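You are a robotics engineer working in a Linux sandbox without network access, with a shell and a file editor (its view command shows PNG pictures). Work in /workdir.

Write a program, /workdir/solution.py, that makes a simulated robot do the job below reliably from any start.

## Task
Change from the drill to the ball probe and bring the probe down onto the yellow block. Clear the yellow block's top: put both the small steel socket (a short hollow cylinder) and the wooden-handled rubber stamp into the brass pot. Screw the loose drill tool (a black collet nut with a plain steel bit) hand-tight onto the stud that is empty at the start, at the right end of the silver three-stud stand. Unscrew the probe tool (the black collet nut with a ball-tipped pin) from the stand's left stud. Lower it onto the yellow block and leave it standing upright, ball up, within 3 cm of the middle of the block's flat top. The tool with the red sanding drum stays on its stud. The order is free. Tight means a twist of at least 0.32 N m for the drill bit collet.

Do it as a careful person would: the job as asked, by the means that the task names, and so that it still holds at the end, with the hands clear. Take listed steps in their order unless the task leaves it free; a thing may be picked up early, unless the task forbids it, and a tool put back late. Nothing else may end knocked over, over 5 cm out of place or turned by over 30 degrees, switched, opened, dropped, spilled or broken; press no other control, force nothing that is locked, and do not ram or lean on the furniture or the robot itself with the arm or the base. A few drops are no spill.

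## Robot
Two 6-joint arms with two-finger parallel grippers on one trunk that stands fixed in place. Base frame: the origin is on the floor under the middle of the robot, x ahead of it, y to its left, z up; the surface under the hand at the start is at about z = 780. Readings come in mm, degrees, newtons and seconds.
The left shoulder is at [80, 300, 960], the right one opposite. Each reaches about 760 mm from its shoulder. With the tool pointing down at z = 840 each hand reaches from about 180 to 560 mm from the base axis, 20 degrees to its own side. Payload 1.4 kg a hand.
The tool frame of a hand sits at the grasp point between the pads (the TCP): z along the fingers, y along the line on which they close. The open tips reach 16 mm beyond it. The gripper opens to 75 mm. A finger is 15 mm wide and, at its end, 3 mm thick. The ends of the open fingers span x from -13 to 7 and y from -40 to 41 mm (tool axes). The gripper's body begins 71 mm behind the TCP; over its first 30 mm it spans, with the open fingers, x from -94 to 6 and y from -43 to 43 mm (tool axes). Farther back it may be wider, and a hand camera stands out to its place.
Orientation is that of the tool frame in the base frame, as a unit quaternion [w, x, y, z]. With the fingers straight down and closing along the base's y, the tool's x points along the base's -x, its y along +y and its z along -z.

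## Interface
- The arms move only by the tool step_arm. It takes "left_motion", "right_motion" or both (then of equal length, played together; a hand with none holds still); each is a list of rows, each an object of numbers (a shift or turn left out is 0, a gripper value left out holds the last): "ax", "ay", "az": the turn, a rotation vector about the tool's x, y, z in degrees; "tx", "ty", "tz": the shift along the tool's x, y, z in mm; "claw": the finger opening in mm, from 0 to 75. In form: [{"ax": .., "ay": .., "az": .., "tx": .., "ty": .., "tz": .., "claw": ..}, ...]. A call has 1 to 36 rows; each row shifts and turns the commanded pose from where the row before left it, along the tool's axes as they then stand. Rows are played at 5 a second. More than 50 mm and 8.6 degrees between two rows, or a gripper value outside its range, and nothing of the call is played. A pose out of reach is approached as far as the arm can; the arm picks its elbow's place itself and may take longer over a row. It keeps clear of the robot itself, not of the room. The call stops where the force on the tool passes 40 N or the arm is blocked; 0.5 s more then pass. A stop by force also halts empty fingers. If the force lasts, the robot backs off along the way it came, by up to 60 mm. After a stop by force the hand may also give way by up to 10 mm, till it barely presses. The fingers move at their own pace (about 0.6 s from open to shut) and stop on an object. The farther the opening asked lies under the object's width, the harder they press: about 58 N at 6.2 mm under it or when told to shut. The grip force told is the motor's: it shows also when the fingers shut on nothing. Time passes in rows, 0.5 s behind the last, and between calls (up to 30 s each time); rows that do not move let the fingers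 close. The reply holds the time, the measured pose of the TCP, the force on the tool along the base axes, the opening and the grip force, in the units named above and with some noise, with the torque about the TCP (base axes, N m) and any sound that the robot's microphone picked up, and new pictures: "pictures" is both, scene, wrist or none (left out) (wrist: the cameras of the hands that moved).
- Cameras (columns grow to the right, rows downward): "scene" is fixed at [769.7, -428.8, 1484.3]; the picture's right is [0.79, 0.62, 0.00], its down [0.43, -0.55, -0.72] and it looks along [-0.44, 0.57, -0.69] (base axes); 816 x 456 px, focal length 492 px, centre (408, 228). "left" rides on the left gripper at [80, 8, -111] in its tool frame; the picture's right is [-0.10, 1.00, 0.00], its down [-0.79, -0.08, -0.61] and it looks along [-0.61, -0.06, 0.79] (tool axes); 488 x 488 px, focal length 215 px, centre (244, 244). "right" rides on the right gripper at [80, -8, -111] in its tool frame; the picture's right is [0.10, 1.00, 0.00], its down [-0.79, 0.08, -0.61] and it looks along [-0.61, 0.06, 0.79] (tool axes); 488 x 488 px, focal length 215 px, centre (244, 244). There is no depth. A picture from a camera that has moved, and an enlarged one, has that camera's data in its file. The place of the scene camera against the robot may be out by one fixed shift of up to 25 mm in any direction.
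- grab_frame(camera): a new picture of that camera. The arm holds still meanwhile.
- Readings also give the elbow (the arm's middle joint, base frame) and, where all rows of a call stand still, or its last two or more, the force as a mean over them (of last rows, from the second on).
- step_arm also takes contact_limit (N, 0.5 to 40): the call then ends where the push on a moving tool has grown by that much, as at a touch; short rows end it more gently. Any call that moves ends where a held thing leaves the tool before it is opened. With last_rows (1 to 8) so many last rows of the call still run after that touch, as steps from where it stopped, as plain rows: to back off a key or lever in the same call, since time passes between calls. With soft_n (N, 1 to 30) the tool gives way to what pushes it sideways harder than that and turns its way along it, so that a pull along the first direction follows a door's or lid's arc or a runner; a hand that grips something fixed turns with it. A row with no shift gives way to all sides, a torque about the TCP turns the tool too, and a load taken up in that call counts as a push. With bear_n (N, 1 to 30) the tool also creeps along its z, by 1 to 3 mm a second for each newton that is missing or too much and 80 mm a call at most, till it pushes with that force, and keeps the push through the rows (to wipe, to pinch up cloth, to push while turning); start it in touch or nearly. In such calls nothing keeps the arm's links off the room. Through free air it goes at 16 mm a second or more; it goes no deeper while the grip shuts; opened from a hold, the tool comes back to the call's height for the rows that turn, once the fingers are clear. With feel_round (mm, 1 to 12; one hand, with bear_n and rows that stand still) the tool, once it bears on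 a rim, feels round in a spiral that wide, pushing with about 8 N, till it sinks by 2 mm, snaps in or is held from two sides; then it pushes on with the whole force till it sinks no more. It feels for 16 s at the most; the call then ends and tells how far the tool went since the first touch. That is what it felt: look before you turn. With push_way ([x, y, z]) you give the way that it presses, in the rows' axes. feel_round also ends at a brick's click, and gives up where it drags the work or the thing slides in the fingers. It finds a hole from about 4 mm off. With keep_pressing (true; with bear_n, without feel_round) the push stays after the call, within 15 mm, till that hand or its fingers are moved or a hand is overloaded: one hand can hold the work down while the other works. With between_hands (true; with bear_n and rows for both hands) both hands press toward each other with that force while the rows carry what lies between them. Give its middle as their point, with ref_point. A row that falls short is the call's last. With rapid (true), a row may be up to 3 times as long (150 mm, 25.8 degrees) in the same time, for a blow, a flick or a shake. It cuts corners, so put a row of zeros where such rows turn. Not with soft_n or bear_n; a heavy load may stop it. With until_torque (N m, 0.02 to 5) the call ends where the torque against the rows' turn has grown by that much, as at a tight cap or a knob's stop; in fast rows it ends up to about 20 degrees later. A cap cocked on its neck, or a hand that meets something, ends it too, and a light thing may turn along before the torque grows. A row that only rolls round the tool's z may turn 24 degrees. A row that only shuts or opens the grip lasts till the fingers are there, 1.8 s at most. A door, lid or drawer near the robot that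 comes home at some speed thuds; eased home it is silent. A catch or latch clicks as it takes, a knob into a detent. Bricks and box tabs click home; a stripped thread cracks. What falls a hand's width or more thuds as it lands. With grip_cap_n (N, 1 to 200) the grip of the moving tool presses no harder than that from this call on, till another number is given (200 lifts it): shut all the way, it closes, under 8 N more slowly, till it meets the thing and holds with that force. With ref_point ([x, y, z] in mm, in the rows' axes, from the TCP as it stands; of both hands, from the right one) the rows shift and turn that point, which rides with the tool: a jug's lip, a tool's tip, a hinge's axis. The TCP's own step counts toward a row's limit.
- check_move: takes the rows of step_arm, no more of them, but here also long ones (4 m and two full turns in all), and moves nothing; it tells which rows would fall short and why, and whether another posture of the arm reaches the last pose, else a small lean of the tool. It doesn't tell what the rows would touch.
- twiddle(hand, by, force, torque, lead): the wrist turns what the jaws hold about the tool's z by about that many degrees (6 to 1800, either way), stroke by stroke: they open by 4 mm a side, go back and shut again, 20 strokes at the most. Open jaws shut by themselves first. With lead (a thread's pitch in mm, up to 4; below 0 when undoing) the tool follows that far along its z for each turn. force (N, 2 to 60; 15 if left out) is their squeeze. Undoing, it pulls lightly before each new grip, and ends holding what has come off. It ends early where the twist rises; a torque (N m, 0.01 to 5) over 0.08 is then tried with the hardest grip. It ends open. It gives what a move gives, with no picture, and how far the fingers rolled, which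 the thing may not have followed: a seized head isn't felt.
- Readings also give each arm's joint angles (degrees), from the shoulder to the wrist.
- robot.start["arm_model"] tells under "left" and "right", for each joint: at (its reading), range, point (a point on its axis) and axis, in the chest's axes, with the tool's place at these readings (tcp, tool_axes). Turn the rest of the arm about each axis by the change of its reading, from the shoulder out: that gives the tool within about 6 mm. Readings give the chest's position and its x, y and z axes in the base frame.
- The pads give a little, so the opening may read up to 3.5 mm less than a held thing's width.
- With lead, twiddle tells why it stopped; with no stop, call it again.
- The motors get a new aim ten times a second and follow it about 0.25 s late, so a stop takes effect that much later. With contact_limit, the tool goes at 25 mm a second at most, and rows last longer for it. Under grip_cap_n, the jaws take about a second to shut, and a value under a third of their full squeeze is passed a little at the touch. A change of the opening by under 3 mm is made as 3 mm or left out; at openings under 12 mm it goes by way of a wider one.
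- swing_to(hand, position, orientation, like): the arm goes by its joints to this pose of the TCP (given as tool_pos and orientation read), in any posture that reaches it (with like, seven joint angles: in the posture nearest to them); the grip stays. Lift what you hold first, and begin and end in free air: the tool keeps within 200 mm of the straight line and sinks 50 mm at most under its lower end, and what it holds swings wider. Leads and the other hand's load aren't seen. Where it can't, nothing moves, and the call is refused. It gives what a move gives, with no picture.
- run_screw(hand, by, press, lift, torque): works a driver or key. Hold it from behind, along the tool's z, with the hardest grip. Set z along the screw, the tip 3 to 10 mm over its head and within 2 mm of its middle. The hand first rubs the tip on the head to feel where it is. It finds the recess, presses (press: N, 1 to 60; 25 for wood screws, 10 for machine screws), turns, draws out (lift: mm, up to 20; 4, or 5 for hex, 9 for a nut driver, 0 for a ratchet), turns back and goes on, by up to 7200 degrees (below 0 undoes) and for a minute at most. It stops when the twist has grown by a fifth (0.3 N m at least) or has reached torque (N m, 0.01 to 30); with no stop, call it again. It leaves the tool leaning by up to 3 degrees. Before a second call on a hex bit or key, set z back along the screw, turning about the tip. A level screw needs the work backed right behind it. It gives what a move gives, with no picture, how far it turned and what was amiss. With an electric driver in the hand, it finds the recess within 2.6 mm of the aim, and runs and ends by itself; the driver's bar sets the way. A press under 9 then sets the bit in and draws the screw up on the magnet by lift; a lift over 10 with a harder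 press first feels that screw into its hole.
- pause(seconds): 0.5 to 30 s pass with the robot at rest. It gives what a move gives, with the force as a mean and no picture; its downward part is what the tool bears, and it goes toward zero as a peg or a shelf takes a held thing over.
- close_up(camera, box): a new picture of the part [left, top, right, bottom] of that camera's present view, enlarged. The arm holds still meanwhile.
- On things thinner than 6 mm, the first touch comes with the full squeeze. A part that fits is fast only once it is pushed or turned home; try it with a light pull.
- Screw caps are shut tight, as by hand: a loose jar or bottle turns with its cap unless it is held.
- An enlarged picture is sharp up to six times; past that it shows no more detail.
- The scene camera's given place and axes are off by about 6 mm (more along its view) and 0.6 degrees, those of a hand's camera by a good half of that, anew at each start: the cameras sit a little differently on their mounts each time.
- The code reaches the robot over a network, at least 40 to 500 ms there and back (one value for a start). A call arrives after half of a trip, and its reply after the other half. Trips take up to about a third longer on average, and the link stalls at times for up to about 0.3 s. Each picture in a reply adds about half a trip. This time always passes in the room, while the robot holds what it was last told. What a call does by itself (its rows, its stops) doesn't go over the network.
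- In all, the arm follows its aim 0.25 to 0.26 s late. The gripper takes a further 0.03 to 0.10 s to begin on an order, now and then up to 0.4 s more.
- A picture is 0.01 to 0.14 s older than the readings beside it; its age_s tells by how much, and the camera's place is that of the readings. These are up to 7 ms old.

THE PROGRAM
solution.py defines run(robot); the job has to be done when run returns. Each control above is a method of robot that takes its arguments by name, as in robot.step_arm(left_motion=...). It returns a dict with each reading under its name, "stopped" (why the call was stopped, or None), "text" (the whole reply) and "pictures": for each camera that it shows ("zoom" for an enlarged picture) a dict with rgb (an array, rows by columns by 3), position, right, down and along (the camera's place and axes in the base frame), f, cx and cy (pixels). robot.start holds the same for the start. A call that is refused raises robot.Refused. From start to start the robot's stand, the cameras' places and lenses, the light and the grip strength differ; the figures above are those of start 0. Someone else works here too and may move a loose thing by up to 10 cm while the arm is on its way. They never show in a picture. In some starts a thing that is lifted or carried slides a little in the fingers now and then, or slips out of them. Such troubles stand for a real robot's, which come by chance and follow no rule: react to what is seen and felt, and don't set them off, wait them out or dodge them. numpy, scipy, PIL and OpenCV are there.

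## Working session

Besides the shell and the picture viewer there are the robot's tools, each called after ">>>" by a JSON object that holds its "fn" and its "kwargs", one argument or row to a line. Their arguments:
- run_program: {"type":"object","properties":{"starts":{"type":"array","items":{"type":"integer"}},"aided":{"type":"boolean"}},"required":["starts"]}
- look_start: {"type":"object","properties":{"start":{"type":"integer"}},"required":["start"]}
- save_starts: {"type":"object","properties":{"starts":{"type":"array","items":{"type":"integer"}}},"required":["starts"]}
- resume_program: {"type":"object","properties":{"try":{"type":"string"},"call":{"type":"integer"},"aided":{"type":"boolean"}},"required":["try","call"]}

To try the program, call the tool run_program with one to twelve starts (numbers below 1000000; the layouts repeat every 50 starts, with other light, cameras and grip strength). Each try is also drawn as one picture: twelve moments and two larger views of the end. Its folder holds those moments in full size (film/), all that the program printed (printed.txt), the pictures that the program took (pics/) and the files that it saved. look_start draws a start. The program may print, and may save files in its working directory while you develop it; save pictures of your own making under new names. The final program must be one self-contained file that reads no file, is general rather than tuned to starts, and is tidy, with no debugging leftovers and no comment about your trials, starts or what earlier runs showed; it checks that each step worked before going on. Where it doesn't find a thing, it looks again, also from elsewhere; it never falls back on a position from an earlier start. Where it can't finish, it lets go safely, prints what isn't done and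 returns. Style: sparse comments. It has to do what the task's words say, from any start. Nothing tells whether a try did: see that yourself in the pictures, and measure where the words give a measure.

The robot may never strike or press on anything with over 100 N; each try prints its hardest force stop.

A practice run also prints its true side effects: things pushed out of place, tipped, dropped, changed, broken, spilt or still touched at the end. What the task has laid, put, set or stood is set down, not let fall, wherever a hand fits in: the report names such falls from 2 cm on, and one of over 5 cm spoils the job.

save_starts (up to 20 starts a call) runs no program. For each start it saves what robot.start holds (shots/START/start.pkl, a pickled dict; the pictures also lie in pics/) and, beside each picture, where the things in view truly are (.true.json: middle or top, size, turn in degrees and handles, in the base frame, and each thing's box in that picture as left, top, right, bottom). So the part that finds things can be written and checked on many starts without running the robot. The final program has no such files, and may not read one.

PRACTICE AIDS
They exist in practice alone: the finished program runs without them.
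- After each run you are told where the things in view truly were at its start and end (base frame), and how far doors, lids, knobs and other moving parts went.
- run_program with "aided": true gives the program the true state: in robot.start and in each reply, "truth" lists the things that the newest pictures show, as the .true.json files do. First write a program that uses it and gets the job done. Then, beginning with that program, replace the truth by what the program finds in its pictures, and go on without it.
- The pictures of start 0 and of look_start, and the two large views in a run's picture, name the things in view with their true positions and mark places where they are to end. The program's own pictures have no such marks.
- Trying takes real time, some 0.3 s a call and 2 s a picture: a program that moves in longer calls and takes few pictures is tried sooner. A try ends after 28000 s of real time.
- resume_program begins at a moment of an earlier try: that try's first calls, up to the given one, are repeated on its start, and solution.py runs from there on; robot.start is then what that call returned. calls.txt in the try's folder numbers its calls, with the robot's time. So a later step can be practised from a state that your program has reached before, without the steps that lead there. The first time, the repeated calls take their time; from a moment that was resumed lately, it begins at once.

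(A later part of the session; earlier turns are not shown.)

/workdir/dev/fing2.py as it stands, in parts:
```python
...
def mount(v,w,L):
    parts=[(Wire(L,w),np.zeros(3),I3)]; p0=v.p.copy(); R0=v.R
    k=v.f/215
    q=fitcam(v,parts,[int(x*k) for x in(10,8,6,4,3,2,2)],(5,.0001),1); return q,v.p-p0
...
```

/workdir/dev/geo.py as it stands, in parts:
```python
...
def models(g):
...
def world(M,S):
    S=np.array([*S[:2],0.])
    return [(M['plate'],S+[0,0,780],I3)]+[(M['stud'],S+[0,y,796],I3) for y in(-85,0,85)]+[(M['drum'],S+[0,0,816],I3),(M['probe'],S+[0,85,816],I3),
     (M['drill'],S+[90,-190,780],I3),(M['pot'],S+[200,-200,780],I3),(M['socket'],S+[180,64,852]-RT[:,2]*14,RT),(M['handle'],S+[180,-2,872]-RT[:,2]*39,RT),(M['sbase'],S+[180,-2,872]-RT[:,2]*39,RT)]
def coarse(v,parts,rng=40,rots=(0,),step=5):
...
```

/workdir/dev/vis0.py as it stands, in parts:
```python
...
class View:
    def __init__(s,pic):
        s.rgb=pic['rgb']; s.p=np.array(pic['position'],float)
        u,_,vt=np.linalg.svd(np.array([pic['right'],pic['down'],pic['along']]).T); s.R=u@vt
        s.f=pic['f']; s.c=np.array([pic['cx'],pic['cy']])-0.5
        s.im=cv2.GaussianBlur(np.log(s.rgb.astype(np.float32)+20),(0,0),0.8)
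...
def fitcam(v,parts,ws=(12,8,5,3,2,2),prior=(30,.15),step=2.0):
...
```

View /workdir/pics/v.png

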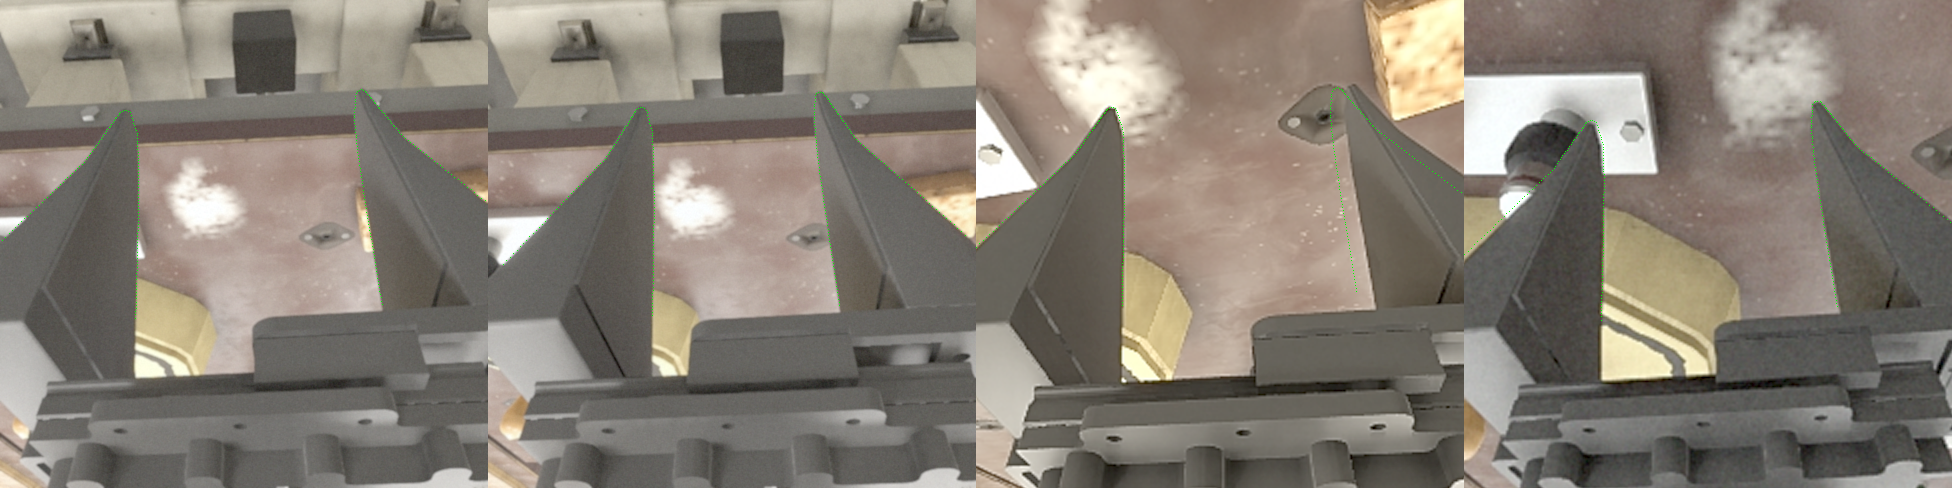

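```bash
mkdir -p /workdir/src; cd /workdir/src; cat > a_geom.py <<'E'
"""Clears the yellow block into the brass pot, mounts the drill tool and stands the probe tool on the block.

Lengths are in mm and angles in degrees. Things are found by fitting their outlines to the pictures;
the stand serves as the target on which both arms are calibrated.
"""
import itertools

import cv2
import numpy as np
from scipy.optimize import least_squares
from scipy.spatial import ConvexHull
from scipy.spatial.transform import Rotation

TABLE = 780.0
X, Y, Z = np.eye(3)


class Trouble(Exception):
    pass


# ---------------------------------------------------------------- geometry

def norm(v):
    return np.linalg.norm(v, axis=-1)


def unit(v):
    return v / np.maximum(norm(v), 1e-9)[..., None]


def turn(vector):
    return Rotation.from_rotvec(np.array(vector, float), degrees=True).as_matrix()


def turn_of(R):
    return Rotation.from_matrix(R).as_rotvec(degrees=True)


def angle(a, b):
    return np.degrees(np.arctan2(norm(np.cross(a, b)), a @ b))


def swing(a, b):
    return turn(unit(np.cross(a, b)) * angle(a, b))


def wrap(degrees, period=360):
    return (degrees + period / 2) % period - period / 2


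def bearing(v):
    return np.degrees(np.arctan2(v[1], v[0]))


def square(axes):
    u, _, vt = np.linalg.svd(np.array(axes, float).T)
    return u @ vt


def aimed(heading, tilt):
    """Hand orientation: fingers down, then tilted forward along the heading."""
    return turn(Z * heading) @ turn(-Y * tilt) @ np.diag([-1.0, 1, -1])


def grid(centre, reach, step):
    k = np.arange(-(reach // step), reach // step + 1) * step
    cells = np.array(list(itertools.product(k, k)), float)
    return cells[norm(cells) <= reach] + np.asarray(centre)[:2]


class Pose:
    def __init__(self, p=(0, 0, 0), R=np.eye(3)):
        self.p, self.R = np.array(p, float), R

    def __matmul__(self, other):
        if isinstance(other, Pose):
            return Pose(self.p + self.R @ other.p, self.R @ other.R)
        return np.asarray(other, float) @ self.R.T + self.p

    def __add__(self, shift):
        return Pose(self.p + shift, self.R)

    @property
    def inv(self):
        return Pose(-self.p @ self.R, self.R.T)

    @property
    def axis(self):
        return self.R[:, 2]

    def moved(self, twist):
        return Pose(self.p + twist[:3], turn(twist[3:]) @ self.R)

    def twist_to(self, other):
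        return np.r_[other.p - self.p, turn_of(other.R @ self.R.T)]

    def turned_about(self, point, vector):
        R = turn(vector)
        return Pose(point + R @ (self.p - point), R @ self.R)


def along(a, b, step):
    n = max(1, round(norm(b - a) / step))
    return a + np.outer((np.arange(n) + 0.5) / n, b - a), np.tile(unit(b - a), (n, 1))


def joined(pieces):
    return [np.concatenate(column) for column in zip(*pieces)]


class Lathe:
    """Solid of revolution from (radius, height) pairs; rings are further circles that show as edges."""

    def __init__(self, profile, rings=()):
        self.profile, self.rings = np.array(profile, float), rings
        self.radius, self.top = self.profile.max(0)
        self.bottom = self.profile[0, 1]

    @staticmethod
    def circle(r, z, step):
        a = np.linspace(0, 2 * np.pi, max(10, int(6.3 * r / step)), endpoint=False)
        return np.c_[r * np.cos(a), r * np.sin(a), 0 * a + z], np.c_[-np.sin(a), np.cos(a), 0 * a]

    def edges(self, eye, step):
        pieces = [self.circle(r, z, step) for r, z in self.rings]
        away, azimuth = max(norm(eye[:2]), 1e-6), np.arctan2(eye[1], eye[0])
        rim = np.vstack([(0, self.bottom), self.profile, (0, self.top)])
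        for before, (r, z), after in zip(rim, rim[1:], rim[2:]):
            (r0, z0), (r1, z1) = (r, z) - before, after - (r, z)
            if r > 0.5:
                P, T = self.circle(r, z, step)
                out, up = P[:, :2] @ eye[:2] / r - r, eye[2] - z
                seen = (z0 * out > r0 * up) ^ (z1 * out > r1 * up)
                pieces.append((P[seen], T[seen]))
            if z1 > 0 and abs(cos := (r + r1 * (eye[2] - z) / z1) / away) < 1:
                for a in azimuth + np.arccos(cos) * np.array([1, -1]):
                    radial = np.array([np.cos(a), np.sin(a), 0])
                    pieces.append(along(r * radial + z * Z, (r + r1) * radial + (z + z1) * Z, step))
        return joined(pieces)

    def hides(self, P, eye):
        way = unit(eye - P)
        middle = (self.top + self.bottom) / 2 * Z - P
        size = np.hypot(self.radius, (self.top - self.bottom) / 2)
        near = norm(np.cross(middle, way)) < size
        start = np.maximum((middle * way).sum(1) - size, 0.6)[near]
        ray = P[near, None] + way[near, None] * (start[:, None] + 2 * size * np.linspace(0, 1, 40) ** 1.5)[..., None]
        heights = self.profile[:, 1] + 1e-6 * np.arange(len(self.profile))
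        hidden = np.zeros(len(P), bool)
        hidden[near] = (norm(ray[..., :2]) < np.interp(ray[..., 2], heights, self.profile[:, 0], 0, 0) - 0.02).any(1)
        return hidden

    def distance(self, P):
        rz = np.c_[norm(P[:, :2]), P[:, 2]]
        rim = np.vstack([(0, self.bottom), self.profile, (0, self.top)])
        side, offset = np.diff(rim, axis=0), rz[:, None] - rim[:-1]
        t = np.clip((offset * side).sum(2) / np.maximum((side ** 2).sum(1), 1e-9), 0, 1)
        gap = norm(offset - t[..., None] * side).min(1)
        return np.where(rz[:, 0] < np.interp(rz[:, 1], *self.profile.T[::-1], 0, 0), -gap, gap)

    def skin(self, step):
        rim = np.vstack([(0, self.bottom), self.profile])
        rings = np.vstack([self.profile] + [along(a, b, step)[0] for a, b in zip(rim, rim[1:])])
        return np.vstack([self.circle(r, z, step)[0] for r, z in rings])


class Hull:
    """Convex solid."""

    def __init__(self, corners):
        self.corners = np.array(corners, float)
        hull = ConvexHull(self.corners)
        self.planes, self.faces = hull.equations, hull.simplices
        self.seams = [(*np.delete(hull.simplices[i], k), i, j)
                      for i, others in enumerate(hull.neighbors) for k, j in enumerate(others) if j > i]

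    def edges(self, eye, step):
        facing = self.planes @ np.r_[eye, 1] > 0
        ends = [self.corners[[a, b]] for a, b, i, j in self.seams if facing[i] != facing[j]]
        return joined(along(a, b, step) for a, b in ends if norm(b - a) > 4)

    def hides(self, P, eye):
        height = P @ self.planes[:, :3].T + self.planes[:, 3] + 0.05
        rate = (eye - P) @ self.planes[:, :3].T
        t = -height / np.where(abs(rate) < 1e-9, 1e-9, rate)
        return np.where(rate < 0, t, 0).max(1).clip(0) < np.where(rate >= 0, t, 1).min(1).clip(max=1)

    def distance(self, P):
        return (P @ self.planes[:, :3].T + self.planes[:, 3]).max(1)

    def skin(self, step):
        points = []
        for a, b, c in self.corners[self.faces]:
            n = int(max(norm(b - a), norm(c - a), norm(c - b)) / step) + 1
            points += [a + (i * (b - a) + j * (c - a)) / n for i in range(n + 1) for j in range(n + 1 - i)]
        points = np.vstack([self.corners, points])
        return points[np.unique((points / step).round(), axis=0, return_index=True)[1]]


def box(low, high, chamfer=0.0):
    middle, half = np.add(high, low) / 2, np.subtract(high, low) / 2
    return Hull([middle + sign * (half - chamfer * (1 - keep))
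                 for sign in np.array(list(itertools.product((-1, 1), repeat=3))) for keep in np.eye(3)])


class Thing:
    """Rigid set of shapes; spots are points that must show the given colour."""

    def __init__(self, name, parts, colour=None, spots=(), pose=None):
        self.name, self.pose, self.colour, self.spots = name, pose, colour, np.array(spots, float)
        self.parts = [part if isinstance(part, tuple) else (part, np.zeros(3)) for part in parts]
        self.skin = np.vstack([shape.skin(7) + at for shape, at in self.parts])
        self.centre = (self.skin.min(0) + self.skin.max(0)) / 2
        self.size = norm(self.skin - self.centre).max()

    def hides(self, P, eye, pose=None):
        back = (pose or self.pose).inv
        return np.any([shape.hides(back @ P - at, back @ eye - at) for shape, at in self.parts], axis=0)

    def distance(self, P):
        local = self.pose.inv @ P
        local = local[norm(local - self.centre) < self.size + 40]
        return min(shape.distance(local - at).min() for shape, at in self.parts) if len(local) else 40.0

    def outline(self, pose, eye, step):
        local = pose.inv @ eye
        P, T = joined((P + at, T) for shape, at in self.parts for P, T in [shape.edges(local - at, step)])
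        seen = ~self.hides(P, local, Pose())
        return pose @ P[seen], T[seen] @ pose.R.T


# ---------------------------------------------------------------- shapes of the parts and of the hand

NUT = [(18.1, 0), (20.8, 2), (20.8, 15.8), (16.9, 22)]
DRILL = Lathe(NUT + [(3, 22), (3, 72), (0, 74)])
PROBE = Lathe(NUT + [(13, 22), (13, 42), (11, 44), (2, 44), (2, 66), (4.8, 70), (3.5, 72.5), (0, 74.5)])
DRUM = Lathe(NUT + [(3, 22), (3, 45), (11, 45), (11, 73), (10, 74)])
STUD = Lathe([(14.75, 16), (14.75, 42)])
PLATE = box((-35, -135, 0), (35, 135, 16), 1.9)
STUD_PITCH, NUT_SEAT = 85.0, 36.0
POT = Lathe([(36.1, 0), (41.8, 80)], rings=[(41.8, 80), (40, 80)])
POT_WALL, POT_FLOOR = 2.0, 4.0
SOCKET = Lathe([(8.9, 0), (8.9, 28)], rings=[(8.7, 28), (6.8, 28)])
HANDLE = Lathe([(8.5, 16.5), (7.2, 37), (12.4, 49), (15.5, 58), (15.8, 64.5), (13.1, 70.5), (8, 75), (2.8, 77)])
STAMP_BASE = box((-15.3, -30.2, 0), (15.3, 30.2, 16.5), 1.5)

# Finger in the tool frame, y from its pad: the edges that the hand camera sees, and cuts (z, back x, thickness).
FINGER_EDGE = np.array([(7, 21.8, -48), (6.6, 16.9, -35.2), (5.9, 7.4, -10.3), (5.9, 2.7, 15.5), (5.5, 1.6, 16.9),
                        (4.5, 0.4, 17.2), (-5, 0.2, 17.2), (-12.5, 0, 7.4), (-25.1, 0.6, -5.2), (-46.1, 2, -29.3)])
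FINGER_CUTS = [(17, -5.5, 2.5), (-10, -30, 7.5), (-35, -54, 17), (-50, -90, 23), (-71, -94, 27)]
FINGER = [[Hull([(x, side * y, z) for z, back, thick in cuts for x, y in ((6, 0), (6, thick), (back, 0), (back, thick / 2))])
           for cuts in zip(FINGER_CUTS, FINGER_CUTS[1:])] for side in (1, -1)]
PALM = [box((-94, -43, -101), (7, 43, -61)), box((-76, -32, -190), (-12, 32, -101))]
BOOM = [box((-12, -14, -122), (70, 14, -106)), box((66, -24, -136), (102, 24, -98))]


def hand_parts(opening):
    fingers = [(piece, side * opening / 2 * Y) for side, pieces in zip((1, -1), FINGER) for piece in pieces]
    return fingers + [(piece, np.zeros(3)) for piece in PALM]
E
cat > b_vision.py <<'E'


# ---------------------------------------------------------------- vision

class View:
    """A picture with its camera pose (x right, y down, z along) and what blocks its sight."""

    def __init__(self, picture, pose=None, grey=np.zeros(3), blockers=()):
        self.pose = pose or Pose(picture["position"], square([picture[k] for k in ("right", "down", "along")]))
        self.f, self.c = picture["f"], np.array([picture["cx"], picture["cy"]]) - 0.5
        self.log = cv2.GaussianBlur(np.log(picture["rgb"].astype(np.float32) + 20), (0, 0), 0.8)
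        self.extent = np.array(self.log.shape[1::-1])
        self.grey, self.blockers = grey, list(blockers)

    def project(self, P):
        local = self.pose.inv @ P
        return self.c + self.f * local[..., :2] / np.maximum(local[..., 2:], 1)

    def rays(self, uv):
        return np.concatenate([(uv - self.c) / self.f, np.ones_like(uv[..., :1])], -1) @ self.pose.R.T

    def cast(self, uv, plane):
        rays = self.rays(uv)
        return self.pose.p + rays * ((plane.p - self.pose.p) @ plane.axis / (rays @ plane.axis))[..., None]

    def scale(self, point):
        return self.f / max((point - self.pose.p) @ self.pose.axis, 40)

    def shows(self, P, others=()):
        uv = self.project(P)
        seen = ((uv > 2) & (uv < self.extent - 3)).all(-1)
        for thing in [*self.blockers, *others]:
            seen[seen] = ~thing.hides(P[seen], self.pose.p)
        return seen

    def sample(self, uv):
        uv = uv.astype(np.float32)
        return cv2.remap(self.log, uv[..., 0], uv[..., 1], cv2.INTER_LINEAR, borderMode=cv2.BORDER_REPLICATE)

    def normals(self, P, T):
        uv = self.project(P)
        t = unit(self.project(P + 0.1 * T) - uv)
        return uv, np.c_[-t[:, 1], t[:, 0]]

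    def tones(self):
        """Brightness against the picture's median, redness and yellowness."""
        r, g, b = np.moveaxis(self.log - self.grey, -1, 0)
        return g - np.median(g), r - g, g - b

    def mask(self, colour):
        inside = [(tone > low) & (tone < high) for tone, (low, high) in zip(self.tones(), colour)]
        return np.all(inside, axis=0)

    def edge_maps(self, pixels):
        """Edge strength in eight directions, spread over that many pixels."""
        smooth = cv2.GaussianBlur(self.log, (0, 0), max(0.5, pixels / 5))
        gx, gy = (cv2.Sobel(smooth, -1, *d) * max(1, pixels / 5) / 8 for d in ((1, 0), (0, 1)))
        across = [np.minimum(norm(gx * np.cos(a) + gy * np.sin(a)) / 0.08, 1) for a in np.arange(8) * np.pi / 8]
        spread = np.ones((2 * int(pixels / 2) + 1,) * 2)
        return np.array([cv2.dilate((across[k] - 0.8 * across[k - 4]).astype(np.float32), spread) for k in range(8)])

    def nearest_edges(self, uv, normal, reach):
        """Offset and weight of the best edge along each normal."""
        steps = np.arange(-reach - 1, reach + 1.01, 0.5)
        line = uv[:, None] + normal[:, None] * steps[:, None]
        sideways = normal[:, None, ::-1] * (1.5, -1.5)
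        profile = sum(self.sample(line + k * sideways) for k in (-1, 0, 1)) / 3
        slope, steps = norm(profile[:, 2:] - profile[:, :-2]), steps[2:-2]
        before, here, after = slope[:, :-2], slope[:, 1:-1], slope[:, 2:]
        merit = np.minimum(here, 0.2) * ((here >= before) & (here > after)) * np.exp(-1.5 * (steps / reach) ** 2)
        best = np.arange(len(uv)), merit.argmax(1)
        a, b, c = before[best], here[best], after[best]
        offset = steps[best[1]] + 0.25 * (a - c) / np.minimum(a - 2 * b + c, -1e-6)
        found = merit[best] > 0.015
        return np.where(found, offset, 0), np.minimum(b / 0.1, 1) * found


def align(outline, pose, views, sd, reaches, prior=None):
    """Fits a pose so that outline(pose, view) lies on edges; gives it, the share that does and its information."""
    prior, stiffness = prior or pose, np.diag(1 / np.square(sd))
    for reach in reaches:
        matches = []
        for view in views:
            P, T = outline(pose, view)
            if len(P) > 5:
                scale = view.scale(P.mean(0))
                uv, normal = view.normals(P, T)
                pixels = np.clip(reach * scale, 2, 30)
                offset, weight = view.nearest_edges(uv, normal, pixels)
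                matches.append((view, pose.inv @ P, uv + normal * offset[:, None], normal, weight, pixels, scale))
        if not matches:
            return pose, 0.0, stiffness
        for _ in range(3):
            info, pull, hits = np.zeros((6, 6)), stiffness @ pose.twist_to(prior), []
            for view, local, target, normal, weight, pixels, scale in matches:
                P = pose @ local
                uv = view.project(P)
                miss = ((target - uv) * normal).sum(1)
                rate = np.stack([((view.project(P + 0.01 * e) - uv) * normal).sum(1) / 0.01 for e in np.eye(3)], 1)
                J = np.c_[rate, np.radians(np.cross(P - pose.p, rate))]
                w = weight / (1 + (miss / (0.4 * pixels)) ** 2) ** 2 / (0.6 * pixels) ** 2
                info, pull = info + J.T @ (J * w[:, None]), pull + J.T @ (w * miss)
                hits.append((abs(miss) < max(1.0, 0.35 * scale)) & (weight > 0.2))
            pose = pose.moved(np.linalg.solve(info + stiffness, pull))
    return pose, np.concatenate(hits).mean(), info


def fit(thing, pose, views, sd, others=(), reaches=(4, 3, 2, 1.2, 0.8), prior=None):
    def outline(pose, view):
        step = max(1.0, 2 / view.scale(pose @ thing.centre), thing.size / 60)
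        P, T = thing.outline(pose, view.pose.p, step)
        seen = view.shows(P, others)
        return P[seen], T[seen]

    return align(outline, pose, views, sd, reaches, prior)


def edge_scores(view, maps, P, T, shifts):
    """Mean edge strength under the outline for each shift of it."""
    normal = view.normals(P, T)[1]
    way = np.round(np.arctan2(normal[:, 1], normal[:, 0]) * 8 / np.pi).astype(int) % 8
    return lookup(maps, view.project(P + shifts[:, None]), way).mean(1)


def lookup(image, uv, *layer):
    u, v = np.moveaxis(uv.round().astype(int), -1, 0)
    h, w = image.shape[-2:]
    return image[(*layer, v.clip(0, h - 1), u.clip(0, w - 1))] * ((u >= 0) & (u < w) & (v >= 0) & (v < h))


def colour_scores(thing, view, mask, pose, shifts=np.zeros((1, 3))):
    return lookup(mask, view.project(pose @ thing.spots + shifts[:, None])).mean(1)


def scan(thing, view, places, attitudes, step, count):
    """The best few poses among all places and attitudes, by edges and colour."""
    places = places[view.shows(places + attitudes[0] @ thing.centre)]
    mask, maps, scored = view.mask(thing.colour), {}, []
    cells = np.unique((places // 50).astype(int), axis=0, return_inverse=True)[1].ravel()
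    for cell, R in itertools.product(np.unique(cells), attitudes):
        here = places[cells == cell]
        middle = Pose(here.mean(0), R)
        colour = colour_scores(thing, view, mask, middle, here - middle.p)
        here, colour = here[colour > 0.45], colour[colour > 0.45]
        if len(here):
            pixels = 2 * int(np.clip(step * view.scale(middle.p) / 2 + 0.5, 1, 8)) + 1
            if pixels not in maps:
                maps[pixels] = view.edge_maps(pixels)
            P, T = thing.outline(middle, view.pose.p, max(2.0, thing.size / 20))
            score = edge_scores(view, maps[pixels], P, T, here - middle.p) * (0.5 + colour / 2)
            scored += [(score[i], Pose(here[i], R)) for i in np.argsort(-score)[:3]]
    best = []
    for _, pose in sorted(scored, key=lambda item: -item[0]):
        gaps = [other.twist_to(pose) for other in best]
        if len(best) < count and all(norm(gap[:3]) > 2 * step or norm(gap[3:]) > 20 for gap in gaps):
            best.append(pose)
    return best


def detect(thing, view, places, attitudes, step, sd, others=(), count=4, reaches=(4, 3, 2, 1.2, 0.8)):
    """Pose, share of the outline found and information of the best match."""
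    best, mask = (None, 0.0, None), view.mask(thing.colour)
    for guess in scan(thing, view, places, attitudes, step, count):
        pose, share, info = fit(thing, guess, [view], sd, others, reaches)
        spots = view.shows(pose @ thing.spots, others)
        if spots.mean() > 0.4 and lookup(mask, view.project(pose @ thing.spots[spots])).mean() > 0.45 and share > best[1]:
            best = pose, share, info
    return best


def finger_outline(opening):
    lines = [(FINGER_EDGE + opening / 2 * Y) * (1, side, 1) for side in (1, -1)]
    return joined(along(a, b, 1.0) for line in lines for a, b in zip(line, line[1:]))


def find_fingers(view, opening):
    """Shift of the fingers from where a view in the tool frame should show them, and the share of their edges found."""
    P, T = finger_outline(opening)
    depths = np.arange(-16, 17, 2.0)[:, None] * view.pose.axis
    shifts = ((grid((0, 0), 12, 1.0) @ view.pose.R[:, :2].T)[:, None] + depths).reshape(-1, 3)
    scores = edge_scores(view, view.edge_maps(3), P[::3], T[::3], shifts)
    pose, share, _ = align(lambda pose, view: (pose @ P, T), Pose(shifts[scores.argmax()]), [view],
                           [5] * 3 + [0.01] * 3, (1.5, 1, 0.7, 0.7))
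    return pose.p, share
E
cd /workdir/dev; cat > build.sh <<'E'
#!/bin/bash
cat /workdir/src/[a-z]_*.py > /workdir/dev/core.py
E
chmod +x build.sh; ./build.sh
cat > col.py <<'E'
from core import *
import pickle, json, geo, vis0
np.set_printoptions(precision=2,suppress=True,linewidth=200)
parts=None; S={}
def add(k,v): S.setdefault(k,[]).append(v)
for s in range(40):
    d=pickle.load(open(f'../shots/{s}/start.pkl','rb'))
    T={t['name']:t for c in('scene','left') for t in json.load(open(f'../shots/{s}/pics/000_{c}.true.json'))['things']}
    c=np.array(T['sanding drum collet']['centre']); parts=geo.world(geo.models(geo.G),c)
    for h in('left','right'):
        v=View(d['pictures'][h]); tool=Pose(d[h+'_tool_pos'],vis0.q2R(d[h+'_orientation'])); v.pose=tool.inv@v.pose
        sh,q=find_fingers(v,75); add('fq',[q]); add('shift',sh)
        g=np.median(v.log[430:480,215:275].reshape(-1,3),0); add('body',[g[1]-np.median(v.log[...,1]),g[0]-g[1],g[1]-g[2]])
    z=vis0.View(d['pictures']['scene']); geo.coarse(z,parts,30); q=vis0.fitcam(z,parts,(4,3,2),(20,.02),4)
    if q<.6: continue
    v=View(d['pictures']['scene'],Pose(z.p,z.R)); t=np.stack(v.tones(),-1); o=np.array([*c[:2],0])
    for n,p in dict(drum=(0,0,876),ball=(0,85,886),nut=(0,0,825),drill=(90,-190,789),pot=(200,-200,815),potin=(200,-200,860),handle=(180,-4,895),sbase=(180,20,845),block=(215,30,835),socktop=(180,63,866),sock=(180,64,846),plate=(0,-42,796),table=(60,-130,780),brush=(0,0,0)).items():
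        u=v.project(o+p).round().astype(int)
        if (u>2).all() and (u<v.extent-2).all(): add(n,t[u[1]-1:u[1]+2,u[0]-1:u[0]+2].mean((0,1)))
for k,v in S.items(): print(k,len(v),*[np.percentile(np.array(v)[:,i],[0,8,50,92,100]) for i in range(len(v[0]))])
E
time python3 col.py
```

```text
fq 80 [0.79 0.92 0.97 0.99 1.  ]
shift 80 [-5.74 -3.72  0.17  3.45  6.91] [-5.43 -3.52  0.04  1.94  4.32] [-9.9  -5.91 -0.22  5.76  9.51]
body 80 [-0.55 -0.49 -0.41 -0.36 -0.31] [-0.02 -0.01  0.03  0.07  0.12] [-0.01  0.02  0.05  0.1   0.1 ]
drum 40 [-0.41 -0.31 -0.09  0.14  0.24] [0.45 0.48 0.53 0.57 0.59] [0.16 0.2  0.24 0.28 0.3 ]
ball 40 [-0.51 -0.43 -0.    0.17  0.46] [0.37 0.55 0.7  0.98 1.08] [-0.06 -0.03  0.02  0.06  0.08]
nut 40 [-1.01 -0.92 -0.78 -0.35 -0.21] [-0.02  0.01  0.05  0.07  0.09] [-0.07 -0.03  0.01  0.05  0.07]
drill 40 [-1.02 -0.89 -0.48 -0.07  0.26] [-0.03 -0.    0.03  0.07  0.15] [-0.05 -0.04  0.01  0.06  0.41]
pot 40 [-0.77 -0.4   0.22  0.58  0.75] [0.12 0.15 0.19 0.28 0.3 ] [0.5  0.54 0.62 0.7  0.74]
potin 40 [-0.72 -0.65 -0.36 -0.18  0.55] [0.16 0.21 0.24 0.27 0.29] [0.54 0.71 0.82 0.9  1.02]
handle 40 [0.35 0.46 0.66 0.76 0.79] [0.15 0.2  0.24 0.27 0.3 ] [0.28 0.29 0.35 0.39 0.4 ]
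sbase 40 [0.2  0.21 0.49 0.65 0.68] [0.21 0.21 0.27 0.32 0.34] [0.3  0.33 0.4  0.47 0.48]
block 40 [0.38 0.49 0.69 0.77 0.79] [0.07 0.11 0.14 0.24 0.28] [0.31 0.33 0.38 0.41 0.46]
socktop 40 [-1.16 -0.67 -0.38  0.19  0.58] [-0.02  0.01  0.05  0.09  0.1 ] [0.01 0.05 0.1  0.16 0.19]
sock 40 [0.19 0.26 0.42 0.62 0.75] [0.03 0.1  0.14 0.18 0.23] [0.08 0.33 0.4  0.45 0.47]
plate 40 [-0.25  0.47  0.71  1.04  1.11] [-0.    0.    0.02  0.06  0.13] [-0.02 -0.    0.03  0.07  0.1 ]
table 40 [-0.55 -0.43 -0.22  0.03  0.26] [0.01 0.15 0.24 0.28 0.29] [0.02 0.04 0.09 0.13 0.14]
brush 12 [-0.8  -0.45 -0.1   0.73  0.85] [0.03 0.04 0.13 0.21 0.23] [0.05 0.05 0.09 0.42 0.57]
real	0m22.576s
user	0m20.039s
sys	0m1.561s
```

```bash
cd /workdir/src; python3 - <<'E'
s=open('b_vision.py').read()
s=s.replace('''        """Brightness against the picture's median, redness and yellowness."""
        r, g, b = np.moveaxis(self.log - self.grey, -1, 0)
        return g - np.median(g), r - g, g - b
''','''        """Brightness against the picture's median, hue (0 red, 90 yellow) and saturation."""
        r, g, b = np.moveaxis(cv2.blur(self.log, (3, 3)) - self.grey, -1, 0)
        return g - np.median(g), np.degrees(np.arctan2(g - b, r - g)), np.hypot(r - g, g - b)
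''')
s=s.replace('''# ---------------------------------------------------------------- vision
''','''# ---------------------------------------------------------------- vision

# Ranges of brightness, hue and saturation.
ANY = (-999, 999)
BRICK, BRASS, WOOD = (ANY, (8, 38), (0.36, 9)), (ANY, (58, 100), (0.4, 9)), (ANY, (35, 66), (0.25, 9))
YELLOW, BLACK, STEEL = (ANY, (45, 110), (0.2, 9)), ((-9, 0.1), ANY, (-1, 0.15)), (ANY, ANY, (-1, 0.27))

''')
open('b_vision.py','w').write(s)
E
cat > c_arm.py <<'E'


# ---------------------------------------------------------------- arm

class Arm:
    """One arm. Poses are true poses: the readings with the calibrated joint and base errors taken out."""

    def __init__(self, cell, side):
        self.cell, self.side = cell, side
        self.sign = 1 if side == "left" else -1
        model, chest = cell.reading["arm_model"][side], cell.reading["chest position"]
        self.real = norm(np.array(model["axis"])) > 0.5
        self.zero, self.limits, self.axes, points = (np.array(model[k])[self.real] for k in ("at", "range", "axis", "point"))
        self.points, self.axes = points + chest, unit(self.axes)
        self.cross = [np.cross(np.eye(3), axis) for axis in self.axes]
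        self.tool = Pose(np.add(model["tcp"], chest), square(model["tool_axes"]))
        self.error = np.zeros(9)
        self.wide = View(cell.reading["pictures"][side])
        self.mount = self.read.inv @ self.wide.pose
        palm = np.median(self.wide.log[-50:-10, 220:268], axis=(0, 1))
        self.grey = palm - palm[1] - (0.03, 0, -0.05)
        self.held, self.grip, self.fixes, self.bodies = None, None, [], {}

    def reads(self, key):
        return np.array(self.cell.reading[f"{self.side}_{key}"], float)

    @property
    def joints(self):
        return self.reads("joint angles")[self.real]

    @property
    def opening(self):
        return float(self.reads("grip_width"))

    @property
    def read(self):
        return Pose(self.reads("tool_pos"), Rotation.from_quat(np.roll(self.reads("orientation"), -1)).as_matrix())

    @property
    def pose(self):
        return self.corrected(self.read, self.joints, self.error)

    def corrected(self, read, q, error):
        return self.forward(q, error)[0] @ self.forward(q, np.zeros(9))[0].inv @ read

    def forward(self, q, error=None):
        error = self.error if error is None else error
        link, axes, points = Pose(error[6:]), [], []
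        for axis, K, point, a in zip(self.axes, self.cross, self.points, np.radians(q + error[:6] - self.zero)):
            axes.append(link.R @ axis)
            points.append(link @ point)
            R = np.eye(3) + np.sin(a) * K + (1 - np.cos(a)) * K @ K
            link = link @ Pose(point - R @ point, R)
        tool = link @ self.tool
        return tool, np.vstack([np.radians(np.cross(axes, tool.p - points)).T, np.transpose(axes)])

    def solve(self, pose, spare=12.0):
        """Joint angles for a pose with the elbow bent that much beyond straight, or None."""
        low, high = self.limits[:, 0] + 2, self.limits[:, 1] - 2
        low[2] = STRAIGHT_ELBOW + spare
        q, weight = self.zero.copy(), np.array([1, 1, 1, 4, 4, 4])
        q[0] = -self.sign * self.heading_to(pose.p)
        for _ in range(16):
            tool, J = self.forward(q)
            miss, J = tool.twist_to(pose) * weight, J * weight[:, None]
            if norm(miss) < 0.03:
                return q
            step = np.linalg.solve(J.T @ J + 0.002 * np.eye(6), J.T @ miss)
            q = np.clip(q + step * min(1, 30 / abs(step).max()), low, high)
        return None

    def heading_to(self, point):
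        return bearing(point - self.points[0])

    def body(self, opening):
        key = int(np.ceil(opening / 3))
        if key not in self.bodies:
            self.bodies[key] = Thing("hand", hand_parts(3 * key) + BOOM).skin
        return self.bodies[key]

    def clearance(self, pose, opening, ignore=(), load=True):
        P = self.body(opening)
        if self.held and load:
            P = np.vstack([P, self.grip @ self.held.skin])
        P = pose @ P
        gaps = [thing.distance(P) for thing in self.cell.things() if thing not in ignore]
        return min(40, P[:, 2].min() - TABLE, *gaps)

    def play(self, rows, **options):
        reply = self.cell.call("step_arm", **{f"{self.side}_motion": rows}, **options)
        return reply["stopped"]

    def follow(self, poses, claw=None, **options):
        """One row to each pose; gives the reason if the move was stopped."""
        rows, last = [], self.pose
        for pose in poses:
            step = last.inv @ pose
            n = int(max(norm(step.p) / 48, norm(turn_of(step.R)) / 8.4)) + 1
            part = turn(turn_of(step.R) / n)
            for k in range(n):
                values = np.r_[step.p / n @ np.linalg.matrix_power(part, k), turn_of(part)]
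                rows.append(dict(zip(("tx", "ty", "tz", "ax", "ay", "az"), values.tolist())))
            last = pose
        if claw is not None:
            rows[0]["claw"] = float(np.clip(claw, 0, 75))
        for first in range(0, len(rows), 36):
            if stopped := self.play(rows[first:first + 36], **options):
                return stopped
        return None

    def line(self, goal, step=15.0, **options):
        start = self.pose
        twist = start.twist_to(goal)
        n = int(max(norm(twist[:3]) / step, norm(twist[3:]) / 6)) + 1
        return self.follow([start.moved(twist * (k + 1) / n) for k in range(n)], **options)

    def settle(self, goal, within=1.0, tries=5):
        for _ in range(tries):
            twist = self.pose.twist_to(goal)
            if norm(twist[:3]) < within and norm(twist[3:]) < within:
                return True
            if self.line(goal):
                break
        return False

    def claw(self, opening, **options):
        self.play([{"claw": float(np.clip(opening, 0, 75))}, {}], **options)

    def raised(self, pose, height):
        """Joint angles with the hand up at that height, drawn in as far as the reach asks."""
        inward = unit((self.points[0] - pose.p) * (1, 1, 0))
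        for back in range(0, 200, 15):
            q = self.solve(pose + Z * max(0, height - pose.p[2]) + inward * back)
            if q is not None:
                return q
        return None

    def route(self, goal, opening):
        """The lowest path to the goal that keeps clear of everything, slower where things are near."""
        start, end = self.pose, self.solve(goal, 6)
        if end is None:
            return None
        room = [self.clearance(pose, opening) for pose in (start, goal)]
        best = (-4.0, None)
        for height in [0, *np.arange(min(start.p[2], goal.p[2]) + 25, 1060, 25)]:
            stops = [self.joints, *([self.raised(start, height), self.raised(goal, height)] if height else []), end]
            if any(q is None for q in stops):
                continue
            path, worst = [], 0.0
            for a, b in zip(stops, stops[1:]):
                t, pose, gap = 0.0, self.forward(a)[0], 10.0
                while t < 1 and worst > best[0] and abs(b - a).max() > 0.3:
                    speed = self.forward(a + t * (b - a))[1] @ (b - a)
                    t = min(1, t + 1 / max(norm(speed[:3]) / np.clip(gap, 10, 32), norm(speed[3:]) / 6))
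                    pose = self.forward(a + t * (b - a))[0]
                    gap = self.clearance(pose, opening)
                    need = min(22, *(r + 0.3 * norm(pose.p - at.p) for r, at in zip(room, (start, goal))))
                    worst = min(worst, gap - need)
                    path.append(pose)
                path += path[-1:] * (b is not end)
            if worst > best[0]:
                best = worst, path or [goal]
            if worst > -1:
                break
        return best[1]

    def travel(self, goal, claw=None):
        for _ in range(3):
            path = self.route(goal, max(self.opening, claw or 0))
            if path is None:
                break
            stopped = self.follow(path, claw)
            self.check_load()
            if not stopped and norm(self.pose.p - goal.p) < 20:
                return
        raise Trouble(f"the {self.side} arm has no free way to {goal.p.round()}")

    def check_load(self):
        if self.held and self.opening < 10:
            lost, self.held = self.held, None
            lost.pose = self.pose @ self.grip
            raise Trouble(f"the {lost.name} slipped out of the fingers")

    def park(self):
        home = Pose((290, self.sign * 360, 980), aimed(self.sign * 15, 10))
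        if norm(self.pose.p - home.p) > 40:
            self.travel(home)

    def look(self, point=None, reach=50.0):
        """A picture from the hand, enlarged to show that much around the point."""
        pose = self.pose
        self.wide.pose = pose @ self.mount
        picture = self.cell.picture(self.side, self.wide, point, reach)
        pose = self.pose
        return View(picture, pose @ self.mount, self.grey, [Thing("hand", hand_parts(self.opening), pose=pose)])

    def look_in_hand(self, point, reach):
        view = self.look(self.pose @ point, reach)
        view.pose, view.blockers[0].pose = self.mount, Pose()
        return view

    def calibrate_mount(self):
        shift, share = find_fingers(self.look_in_hand(np.array([-5, 0, -8]), 85), self.opening)
        if share > 0.8:
            self.mount = self.mount + -shift
        return share > 0.8

    def viewpoint(self, point, distance, zenith, aside=0.0):
        """A free pose from which the point shows above the fingers."""
        for more, farther in itertools.product(range(0, 50, 8), (0, 40, 90)):
            R = aimed(self.heading_to(point) + aside, zenith + more - 12)
            pose = Pose(point - R @ (self.mount.p + (distance + farther) * (turn(-12 * Y) @ Z)), R)
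            if self.solve(pose) is not None and self.clearance(pose, 75) > 25:
                return pose
        raise Trouble(f"the {self.side} hand has no view of {np.round(point)}")
E
sed -i 's/^TABLE = 780.0/TABLE = 780.0\nSTRAIGHT_ELBOW = 14.0/' a_geom.py
cat > d_cell.py <<'E'


# ---------------------------------------------------------------- the work place

def ring_spots(*circles):
    return np.vstack([Lathe.circle(r, z, 99)[0] for r, z in circles])


class Cell:
    """The robot and what is known of the things in front of it."""

    def __init__(self, robot):
        self.robot, self.reading = robot, dict(robot.start)
        self.scene = View(self.reading["pictures"]["scene"])
        self.arms = self.left, self.right = Arm(self, "left"), Arm(self, "right")
        studs = [(STUD, k * STUD_PITCH * Y) for k in (-1, 0, 1)]
        self.stand = Thing("stand", [PLATE, *studs, (DRUM, NUT_SEAT * Z)], BRICK, ring_spots((4, NUT_SEAT + 60)))
        self.probe = Thing("probe tool", [PROBE], BLACK, ring_spots((17, 6)))
        self.drill = Thing("drill tool", [DRILL], BLACK, ring_spots((13, 10)))
        self.pot = Thing("brass pot", [POT], BRASS, ring_spots((25, 20), (25, 60)))
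        self.socket = Thing("socket", [SOCKET], STEEL, ring_spots((4, 28)))
        self.stamp = Thing("stamp", [STAMP_BASE, HANDLE], WOOD, [*ring_spots((8, 62)), *((0, y, 10) for y in range(-24, 25, 6))])
        self.block, self.top, self.rim = None, None, None

    def call(self, control, **arguments):
        reply = getattr(self.robot, control)(**arguments)
        self.reading.update(reply)
        return reply

    def things(self):
        known = self.stand, self.probe, self.drill, self.pot, self.socket, self.stamp, self.block
        return [t for t in known if t and t.pose and all(arm.held is not t for arm in self.arms)]

    def others(self, thing):
        return [other for other in self.things() if other not in (thing, self.block)]

    def picture(self, camera, wide, point, reach):
        if point is not None:
            half = wide.extent / 2 * np.clip(2 * reach * wide.scale(point) / wide.extent[1], 1 / 6, 1)
            middle = np.clip(wide.project(point), half, wide.extent - half)
            corners = np.r_[middle - half, middle + half].round().astype(int).tolist()
            if half[1] < 0.46 * wide.extent[1]:
                return self.call("close_up", camera=camera, box=corners)["pictures"]["zoom"]
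        return self.call("grab_frame", camera=camera)["pictures"][camera]

    def seat(self, k):
        return self.stand.pose @ Pose((0, k * STUD_PITCH, NUT_SEAT))

    def find_stand(self, view, near, reach, yaws):
        parts = [*self.stand.parts, (PROBE, STUD_PITCH * Y + NUT_SEAT * Z)]
        full = Thing("stand", parts, self.stand.colour, self.stand.spots)
        places = np.array([(*xy, TABLE + dz) for xy in grid(near, reach, 5) for dz in (-14, 0, 14)])
        attitudes = [turn(Z * yaw) for yaw in yaws]
        pose, share, info = detect(full, view, places, attitudes, 6, [30] * 3 + [6] * 3, count=3, reaches=(10, 8, 6, 4, 3, 2, 1.5, 1.2))
        return (pose, info) if share > 0.6 else None

    def sight_stand(self, arm, goal, point):
        """Takes a picture and, if it shows the stand, recalibrates on it."""
        arm.travel(goal)
        view = arm.look(point, 190)
        if self.stand.pose:
            found = self.find_stand(view, self.stand.pose.p, 60, bearing(self.stand.pose.R[:, 0]) + np.arange(-9, 10, 3))
        else:
            found = self.find_stand(view, view.cast(view.c - (0, 100), Pose(TABLE * Z)), 350, range(-32, 33, 4))
        if not found:
            return False
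        pose, info = found
        spread = np.linalg.inv(info / 10 + 1e-6 * np.eye(6)) + np.diag([1.5] * 3 + [0.25] * 3) ** 2
        arm.fixes.append((arm.read, arm.joints, arm.pose.inv @ pose, np.linalg.cholesky(np.linalg.inv(spread)).T))
        self.calibrate(self.stand.pose or pose)
        return True

    def calibrate(self, guess):
        """Solves for the stand's place and both arms' errors so that all sightings agree."""
        def stand(x):
            return Pose((*x[:2], TABLE), turn(Z * x[2]))

        def misses(x):
            rows = []
            for arm, error in zip(self.arms, x[3:].reshape(2, 9)):
                rows.append(error / (0.6, 0.8, 1, 2, 2, 3.5, 4, 4, 5))
                rows += [weight @ stand(x).twist_to(arm.corrected(read, q, error) @ seen) for read, q, seen, weight in arm.fixes]
            return np.concatenate(rows)

        x = least_squares(misses, np.r_[guess.p[:2], bearing(guess.R[:, 0]), self.left.error, self.right.error]).x
        self.left.error, self.right.error = x[3:].reshape(2, 9)
        self.stand.pose = stand(x)
        self.probe.pose = self.seat(1)

    def survey(self):
        """Calibrates each arm on the stand and gives views of the bench behind it."""
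        views = []
        for arm in self.arms:
            mounted = arm.calibrate_mount()
            arm.line(arm.pose + 60 * Z + -40 * X, 30)
            for x, y in (500, 0), (450, 150), (450, -150), (620, 0):
                mounted = mounted or arm.calibrate_mount()
                point = self.stand.pose.p + 30 * Z if self.stand.pose and not y else np.array([x, y, TABLE])
                if mounted and self.sight_stand(arm, arm.viewpoint(point, 360, 32), None):
                    break
            else:
                raise Trouble("the stand was not found")
            self.sight_stand(arm, arm.viewpoint(self.stand.pose.p + 30 * Z, 270, 42, -10 * arm.sign), self.stand.pose.p + 30 * Z)
            point = self.stand.pose @ (130, 0, 20)
            self.sight_stand(arm, arm.viewpoint(point, 350, 48), None)
            views.append((arm, arm.read, arm.joints, arm.look(point + 40 * X, 230)))
            arm.park()
        for arm, read, q, view in views:
            view.blockers[0].pose = arm.corrected(read, q, arm.error)
            view.pose = view.blockers[0].pose @ arm.mount
        return [view for *_, view in views]
E
cd /workdir/dev; ./build.sh; cat > dbg.py <<'E'
"Development wrapper: logs calls, keeps pictures and fits."
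import sys, pickle, time, traceback, numpy as np, cv2
import core
from core import *
np.set_printoptions(precision=1,suppress=True,linewidth=220)
LOG=open('log.txt','w',buffering=1)
def log(*a): print(*a,file=LOG)
class Spy:
    def __init__(s,robot):
        s.r=robot; s.start=robot.start; s.Refused=robot.Refused; s.n=0; s.truth={t['name']:t for t in robot.start.get('truth',[])}; s.calls=[]
    def __getattr__(s,name):
        def f(**k):
            r=getattr(s.r,name)(**k); s.n+=1
            for t in r.get('truth',[]): s.truth[t['name']]=t
            h='left' if 'left_motion' in k or k.get('hand')=='left' or k.get('camera')=='left' else 'right'
            rows=k.get(h+'_motion',[]); o={a:b for a,b in k.items() if not a.endswith('motion')}
            ex=[l for l in r['text'].split('\n') if not l.startswith(('left_','right_','time_s','chest','left joints','right joints','(truth','truth'))]
            if name in('close_up','grab_frame'): log(f'#{s.n} {name} {o}')
            else: log(f"#{s.n} t={r.get('time_s')} {name} {h[0]} n={len(rows)} {[round(x['claw'],1) for x in rows if 'claw' in x] or ''} {o or ''} p={r.get(h+'_tool_pos')} F={r.get(h+'_contact_force')} M={r.get(h+'_moment')} w={r.get(h+'_grip_width')} g={r.get(h+'_grasp_force')}",*([f"STOP {r['stopped']}"] if r['stopped'] else []),*[e[:400] for e in ex])
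            s.calls.append((name,k,r))
            return r
        return f
N=[0]
def overlay(view,P,tag):
    im=np.clip(np.exp(view.log)-20,0,255); im=(255*(im/255)**.75).astype(np.uint8)
    for u,v in view.project(P).round().astype(int):
        if 0<=v<im.shape[0] and 0<=u<im.shape[1]: im[v,u]=(0,255,0)
    N[0]+=1; cv2.imwrite(f'fit{N[0]:03d}_{tag}.jpg',im[...,::-1],[1,93])
def show(thing,pose,view,tag=''):
    overlay(view,thing.outline(pose,view.pose.p,.8)[0] if pose else np.zeros((0,3)),thing.name.split()[0]+tag)
_detect=core.detect
def detect(thing,view,*a,**k):
    t=time.process_time(); r=_detect(thing,view,*a,**k); show(thing,r[0],view)
    log(f'   detect[{N[0]}] {thing.name}',*( [r[0].p,turn_of(r[0].R)] if r[0] else []),'share %.2f'%r[1],'%.1fs'%(time.process_time()-t)); return r
core.detect=detect
_ff=core.find_fingers
def find_fingers(view,w):
    r=_ff(view,w); log('   fingers',r[0],'%.2f'%r[1]); return r
core.find_fingers=find_fingers
def wrap_run(body):
    def run(robot):
        s=Spy(robot)
        try: body(s)
        except BaseException: log(traceback.format_exc()); print(traceback.format_exc()[-400:])
        finally:
            for n,k,r in s.calls: r.pop('text',None)
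            pickle.dump((dict(robot.start),s.calls),open('calls.pkl','wb'))
    return run
E
cat > /workdir/solution.py <<'E'
import sys; sys.path.insert(0,'/workdir/dev')
from dbg import *
@wrap_run
def run(robot):
    c=Cell(robot); V=c.survey()
    log('stand',c.stand.pose.p,turn_of(c.stand.pose.R),'true',robot.truth['sanding drum collet']['centre']); log(c.left.error,c.right.error)
    for a in c.arms:
        for read,q,seen,w in a.fixes: log('  resid',c.stand.pose.twist_to(a.corrected(read,q,a.error)@seen))
    pickle.dump((V,c.stand.pose,robot.truth),open('views.pkl','wb'))
    a=c.right; g=Pose(c.seat(-1).p+[0,0,90],aimed(20,25)); a.travel(g)
    for d in [(0,0,0),(1,0,0),(0,1,0),(-2,0,0),(0,0,-2),(0,-1,1)]:
        g=g+np.array(d); o=[]
        for i in range(6):
            a.line(g); o.append(g.twist_to(a.pose))
        log('step',d,*o)
E
```

```text
(no output)
```

>>> {"fn": "run_program", "kwargs": {
  "starts": [0,1],
  "aided": true
}}

```text
start 0: the program ran to its end; ended at 89 s after 59 calls; force stops 0; side effects: none; picture: runs/007_start0/film.png
truly, at the start (base frame, mm): socket middle [580.0, 144.0, 852.0], turned -90.0 degrees; brass oil pot middle [600.0, -120.0, 820.0], turned -90.0 degrees; rubber stamp middle [580.0, 78.0, 872.0], turned -90.0 degrees; right collet stud middle [400.0, -5.0, 809.0], turned -90.0 degrees; left collet stud middle [400.0, 165.0, 809.0], turned -90.0 degrees; ball probe collet middle [400.0, 165.0, 853.0], turned -90.0 degrees; yellow block top top [580.0, 110.0, 835.0], turned 0.0 degrees; sanding block middle [380.0, 480.0, 795.0], turned -80.0 degrees; sanding drum collet middle [400.0, 80.0, 853.0], turned -90.0 degrees; drill bit collet middle [490.0, -110.0, 817.0], turned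 -90.0 degrees; small yellow block middle [578.0, 110.0, 813.0], turned 0.0 degrees; sponge middle [380.0, 630.0, 796.0]; index card middle [510.0, 640.0, 781.0], turned -95.0 degrees; molded cover middle [680.0, 570.0, 797.0], turned -86.0 degrees; scrap tin middle [800.0, 350.0, 818.0], turned -90.0 degrees
truly, at the end (base frame, mm): socket middle [580.0, 144.0, 852.0], turned -90.0 degrees; brass oil pot middle [600.0, -120.0, 820.0], turned -90.0 degrees; rubber stamp middle [580.0, 78.0, 872.0], turned -90.0 degrees; right collet stud middle [400.0, -5.0, 809.0], turned -90.0 degrees; left collet stud middle [400.0, 165.0, 809.0], turned -90.0 degrees; ball probe collet middle [400.0, 165.0, 853.0], turned -90.0 degrees; yellow block top top [580.0, 110.0, 835.0], turned 0.0 degrees; sanding drum collet middle [400.0, 80.0, 853.0], turned -90.0 degrees; drill bit collet middle [490.0, -110.0, 817.0], turned -90.0 degrees; sanding block middle [380.0, 480.0, 795.0], turned -80.0 degrees; small yellow block middle [578.0, 110.0, 813.0], turned 0.0 degrees; sponge middle [380.0, 630.0, 796.0]; index card middle [510.0, 640.0, 781.0], turned -95.0 degrees

start 1: the program ran to its end; ended at 71 s after 60 calls; force stops 0; side effects: none; picture: runs/007_start1/film.png
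truly, at the start (base frame, mm): socket middle [680.0, 144.0, 852.0], turned -90.0 degrees; brass oil pot middle [700.0, -120.0, 820.0], turned -90.0 degrees; rubber stamp middle [680.0, 78.0, 872.0], turned -90.0 degrees; right collet stud middle [500.0, -5.0, 809.0], turned -90.0 degrees; left collet stud middle [500.0, 165.0, 809.0], turned -90.0 degrees; ball probe collet middle [500.0, 165.0, 853.0], turned -90.0 degrees; yellow block top top [680.0, 110.0, 835.0], turned 0.0 degrees; sanding block middle [480.0, 480.0, 795.0], turned -80.0 degrees; sanding drum collet middle [500.0, 80.0, 853.0], turned -90.0 degrees; drill bit collet middle [590.0, -110.0, 817.0], turned -90.0 degrees; small yellow block middle [678.0, 110.0, 813.0], turned 0.0 degrees; sponge middle [480.0, 630.0, 796.0]; index card middle [610.0, 640.0, 781.0], turned -95.0 degrees
truly, at the end (base frame, mm): socket middle [680.0, 144.0, 852.0], turned -90.0 degrees; brass oil pot middle [700.0, -120.0, 820.0], turned -90.0 degrees; rubber stamp middle [680.0, 78.0, 872.0], turned -90.0 degrees; right collet stud middle [500.0, -5.0, 809.0], turned -90.0 degrees; left collet stud middle [500.0, 165.0, 809.0], turned -90.0 degrees; ball probe collet middle [500.0, 165.0, 853.0], turned -90.0 degrees; yellow block top top [680.0, 110.0, 835.0], turned 0.0 degrees; sanding drum collet middle [500.0, 80.0, 853.0], turned -90.0 degrees; drill bit collet middle [590.0, -110.0, 817.0], turned -90.0 degrees; small yellow block middle [678.0, 110.0, 813.0], turned 0.0 degrees; sanding block middle [480.0, 480.0, 795.0], turned -80.0 degrees; sponge middle [480.0, 630.0, 796.0]
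```

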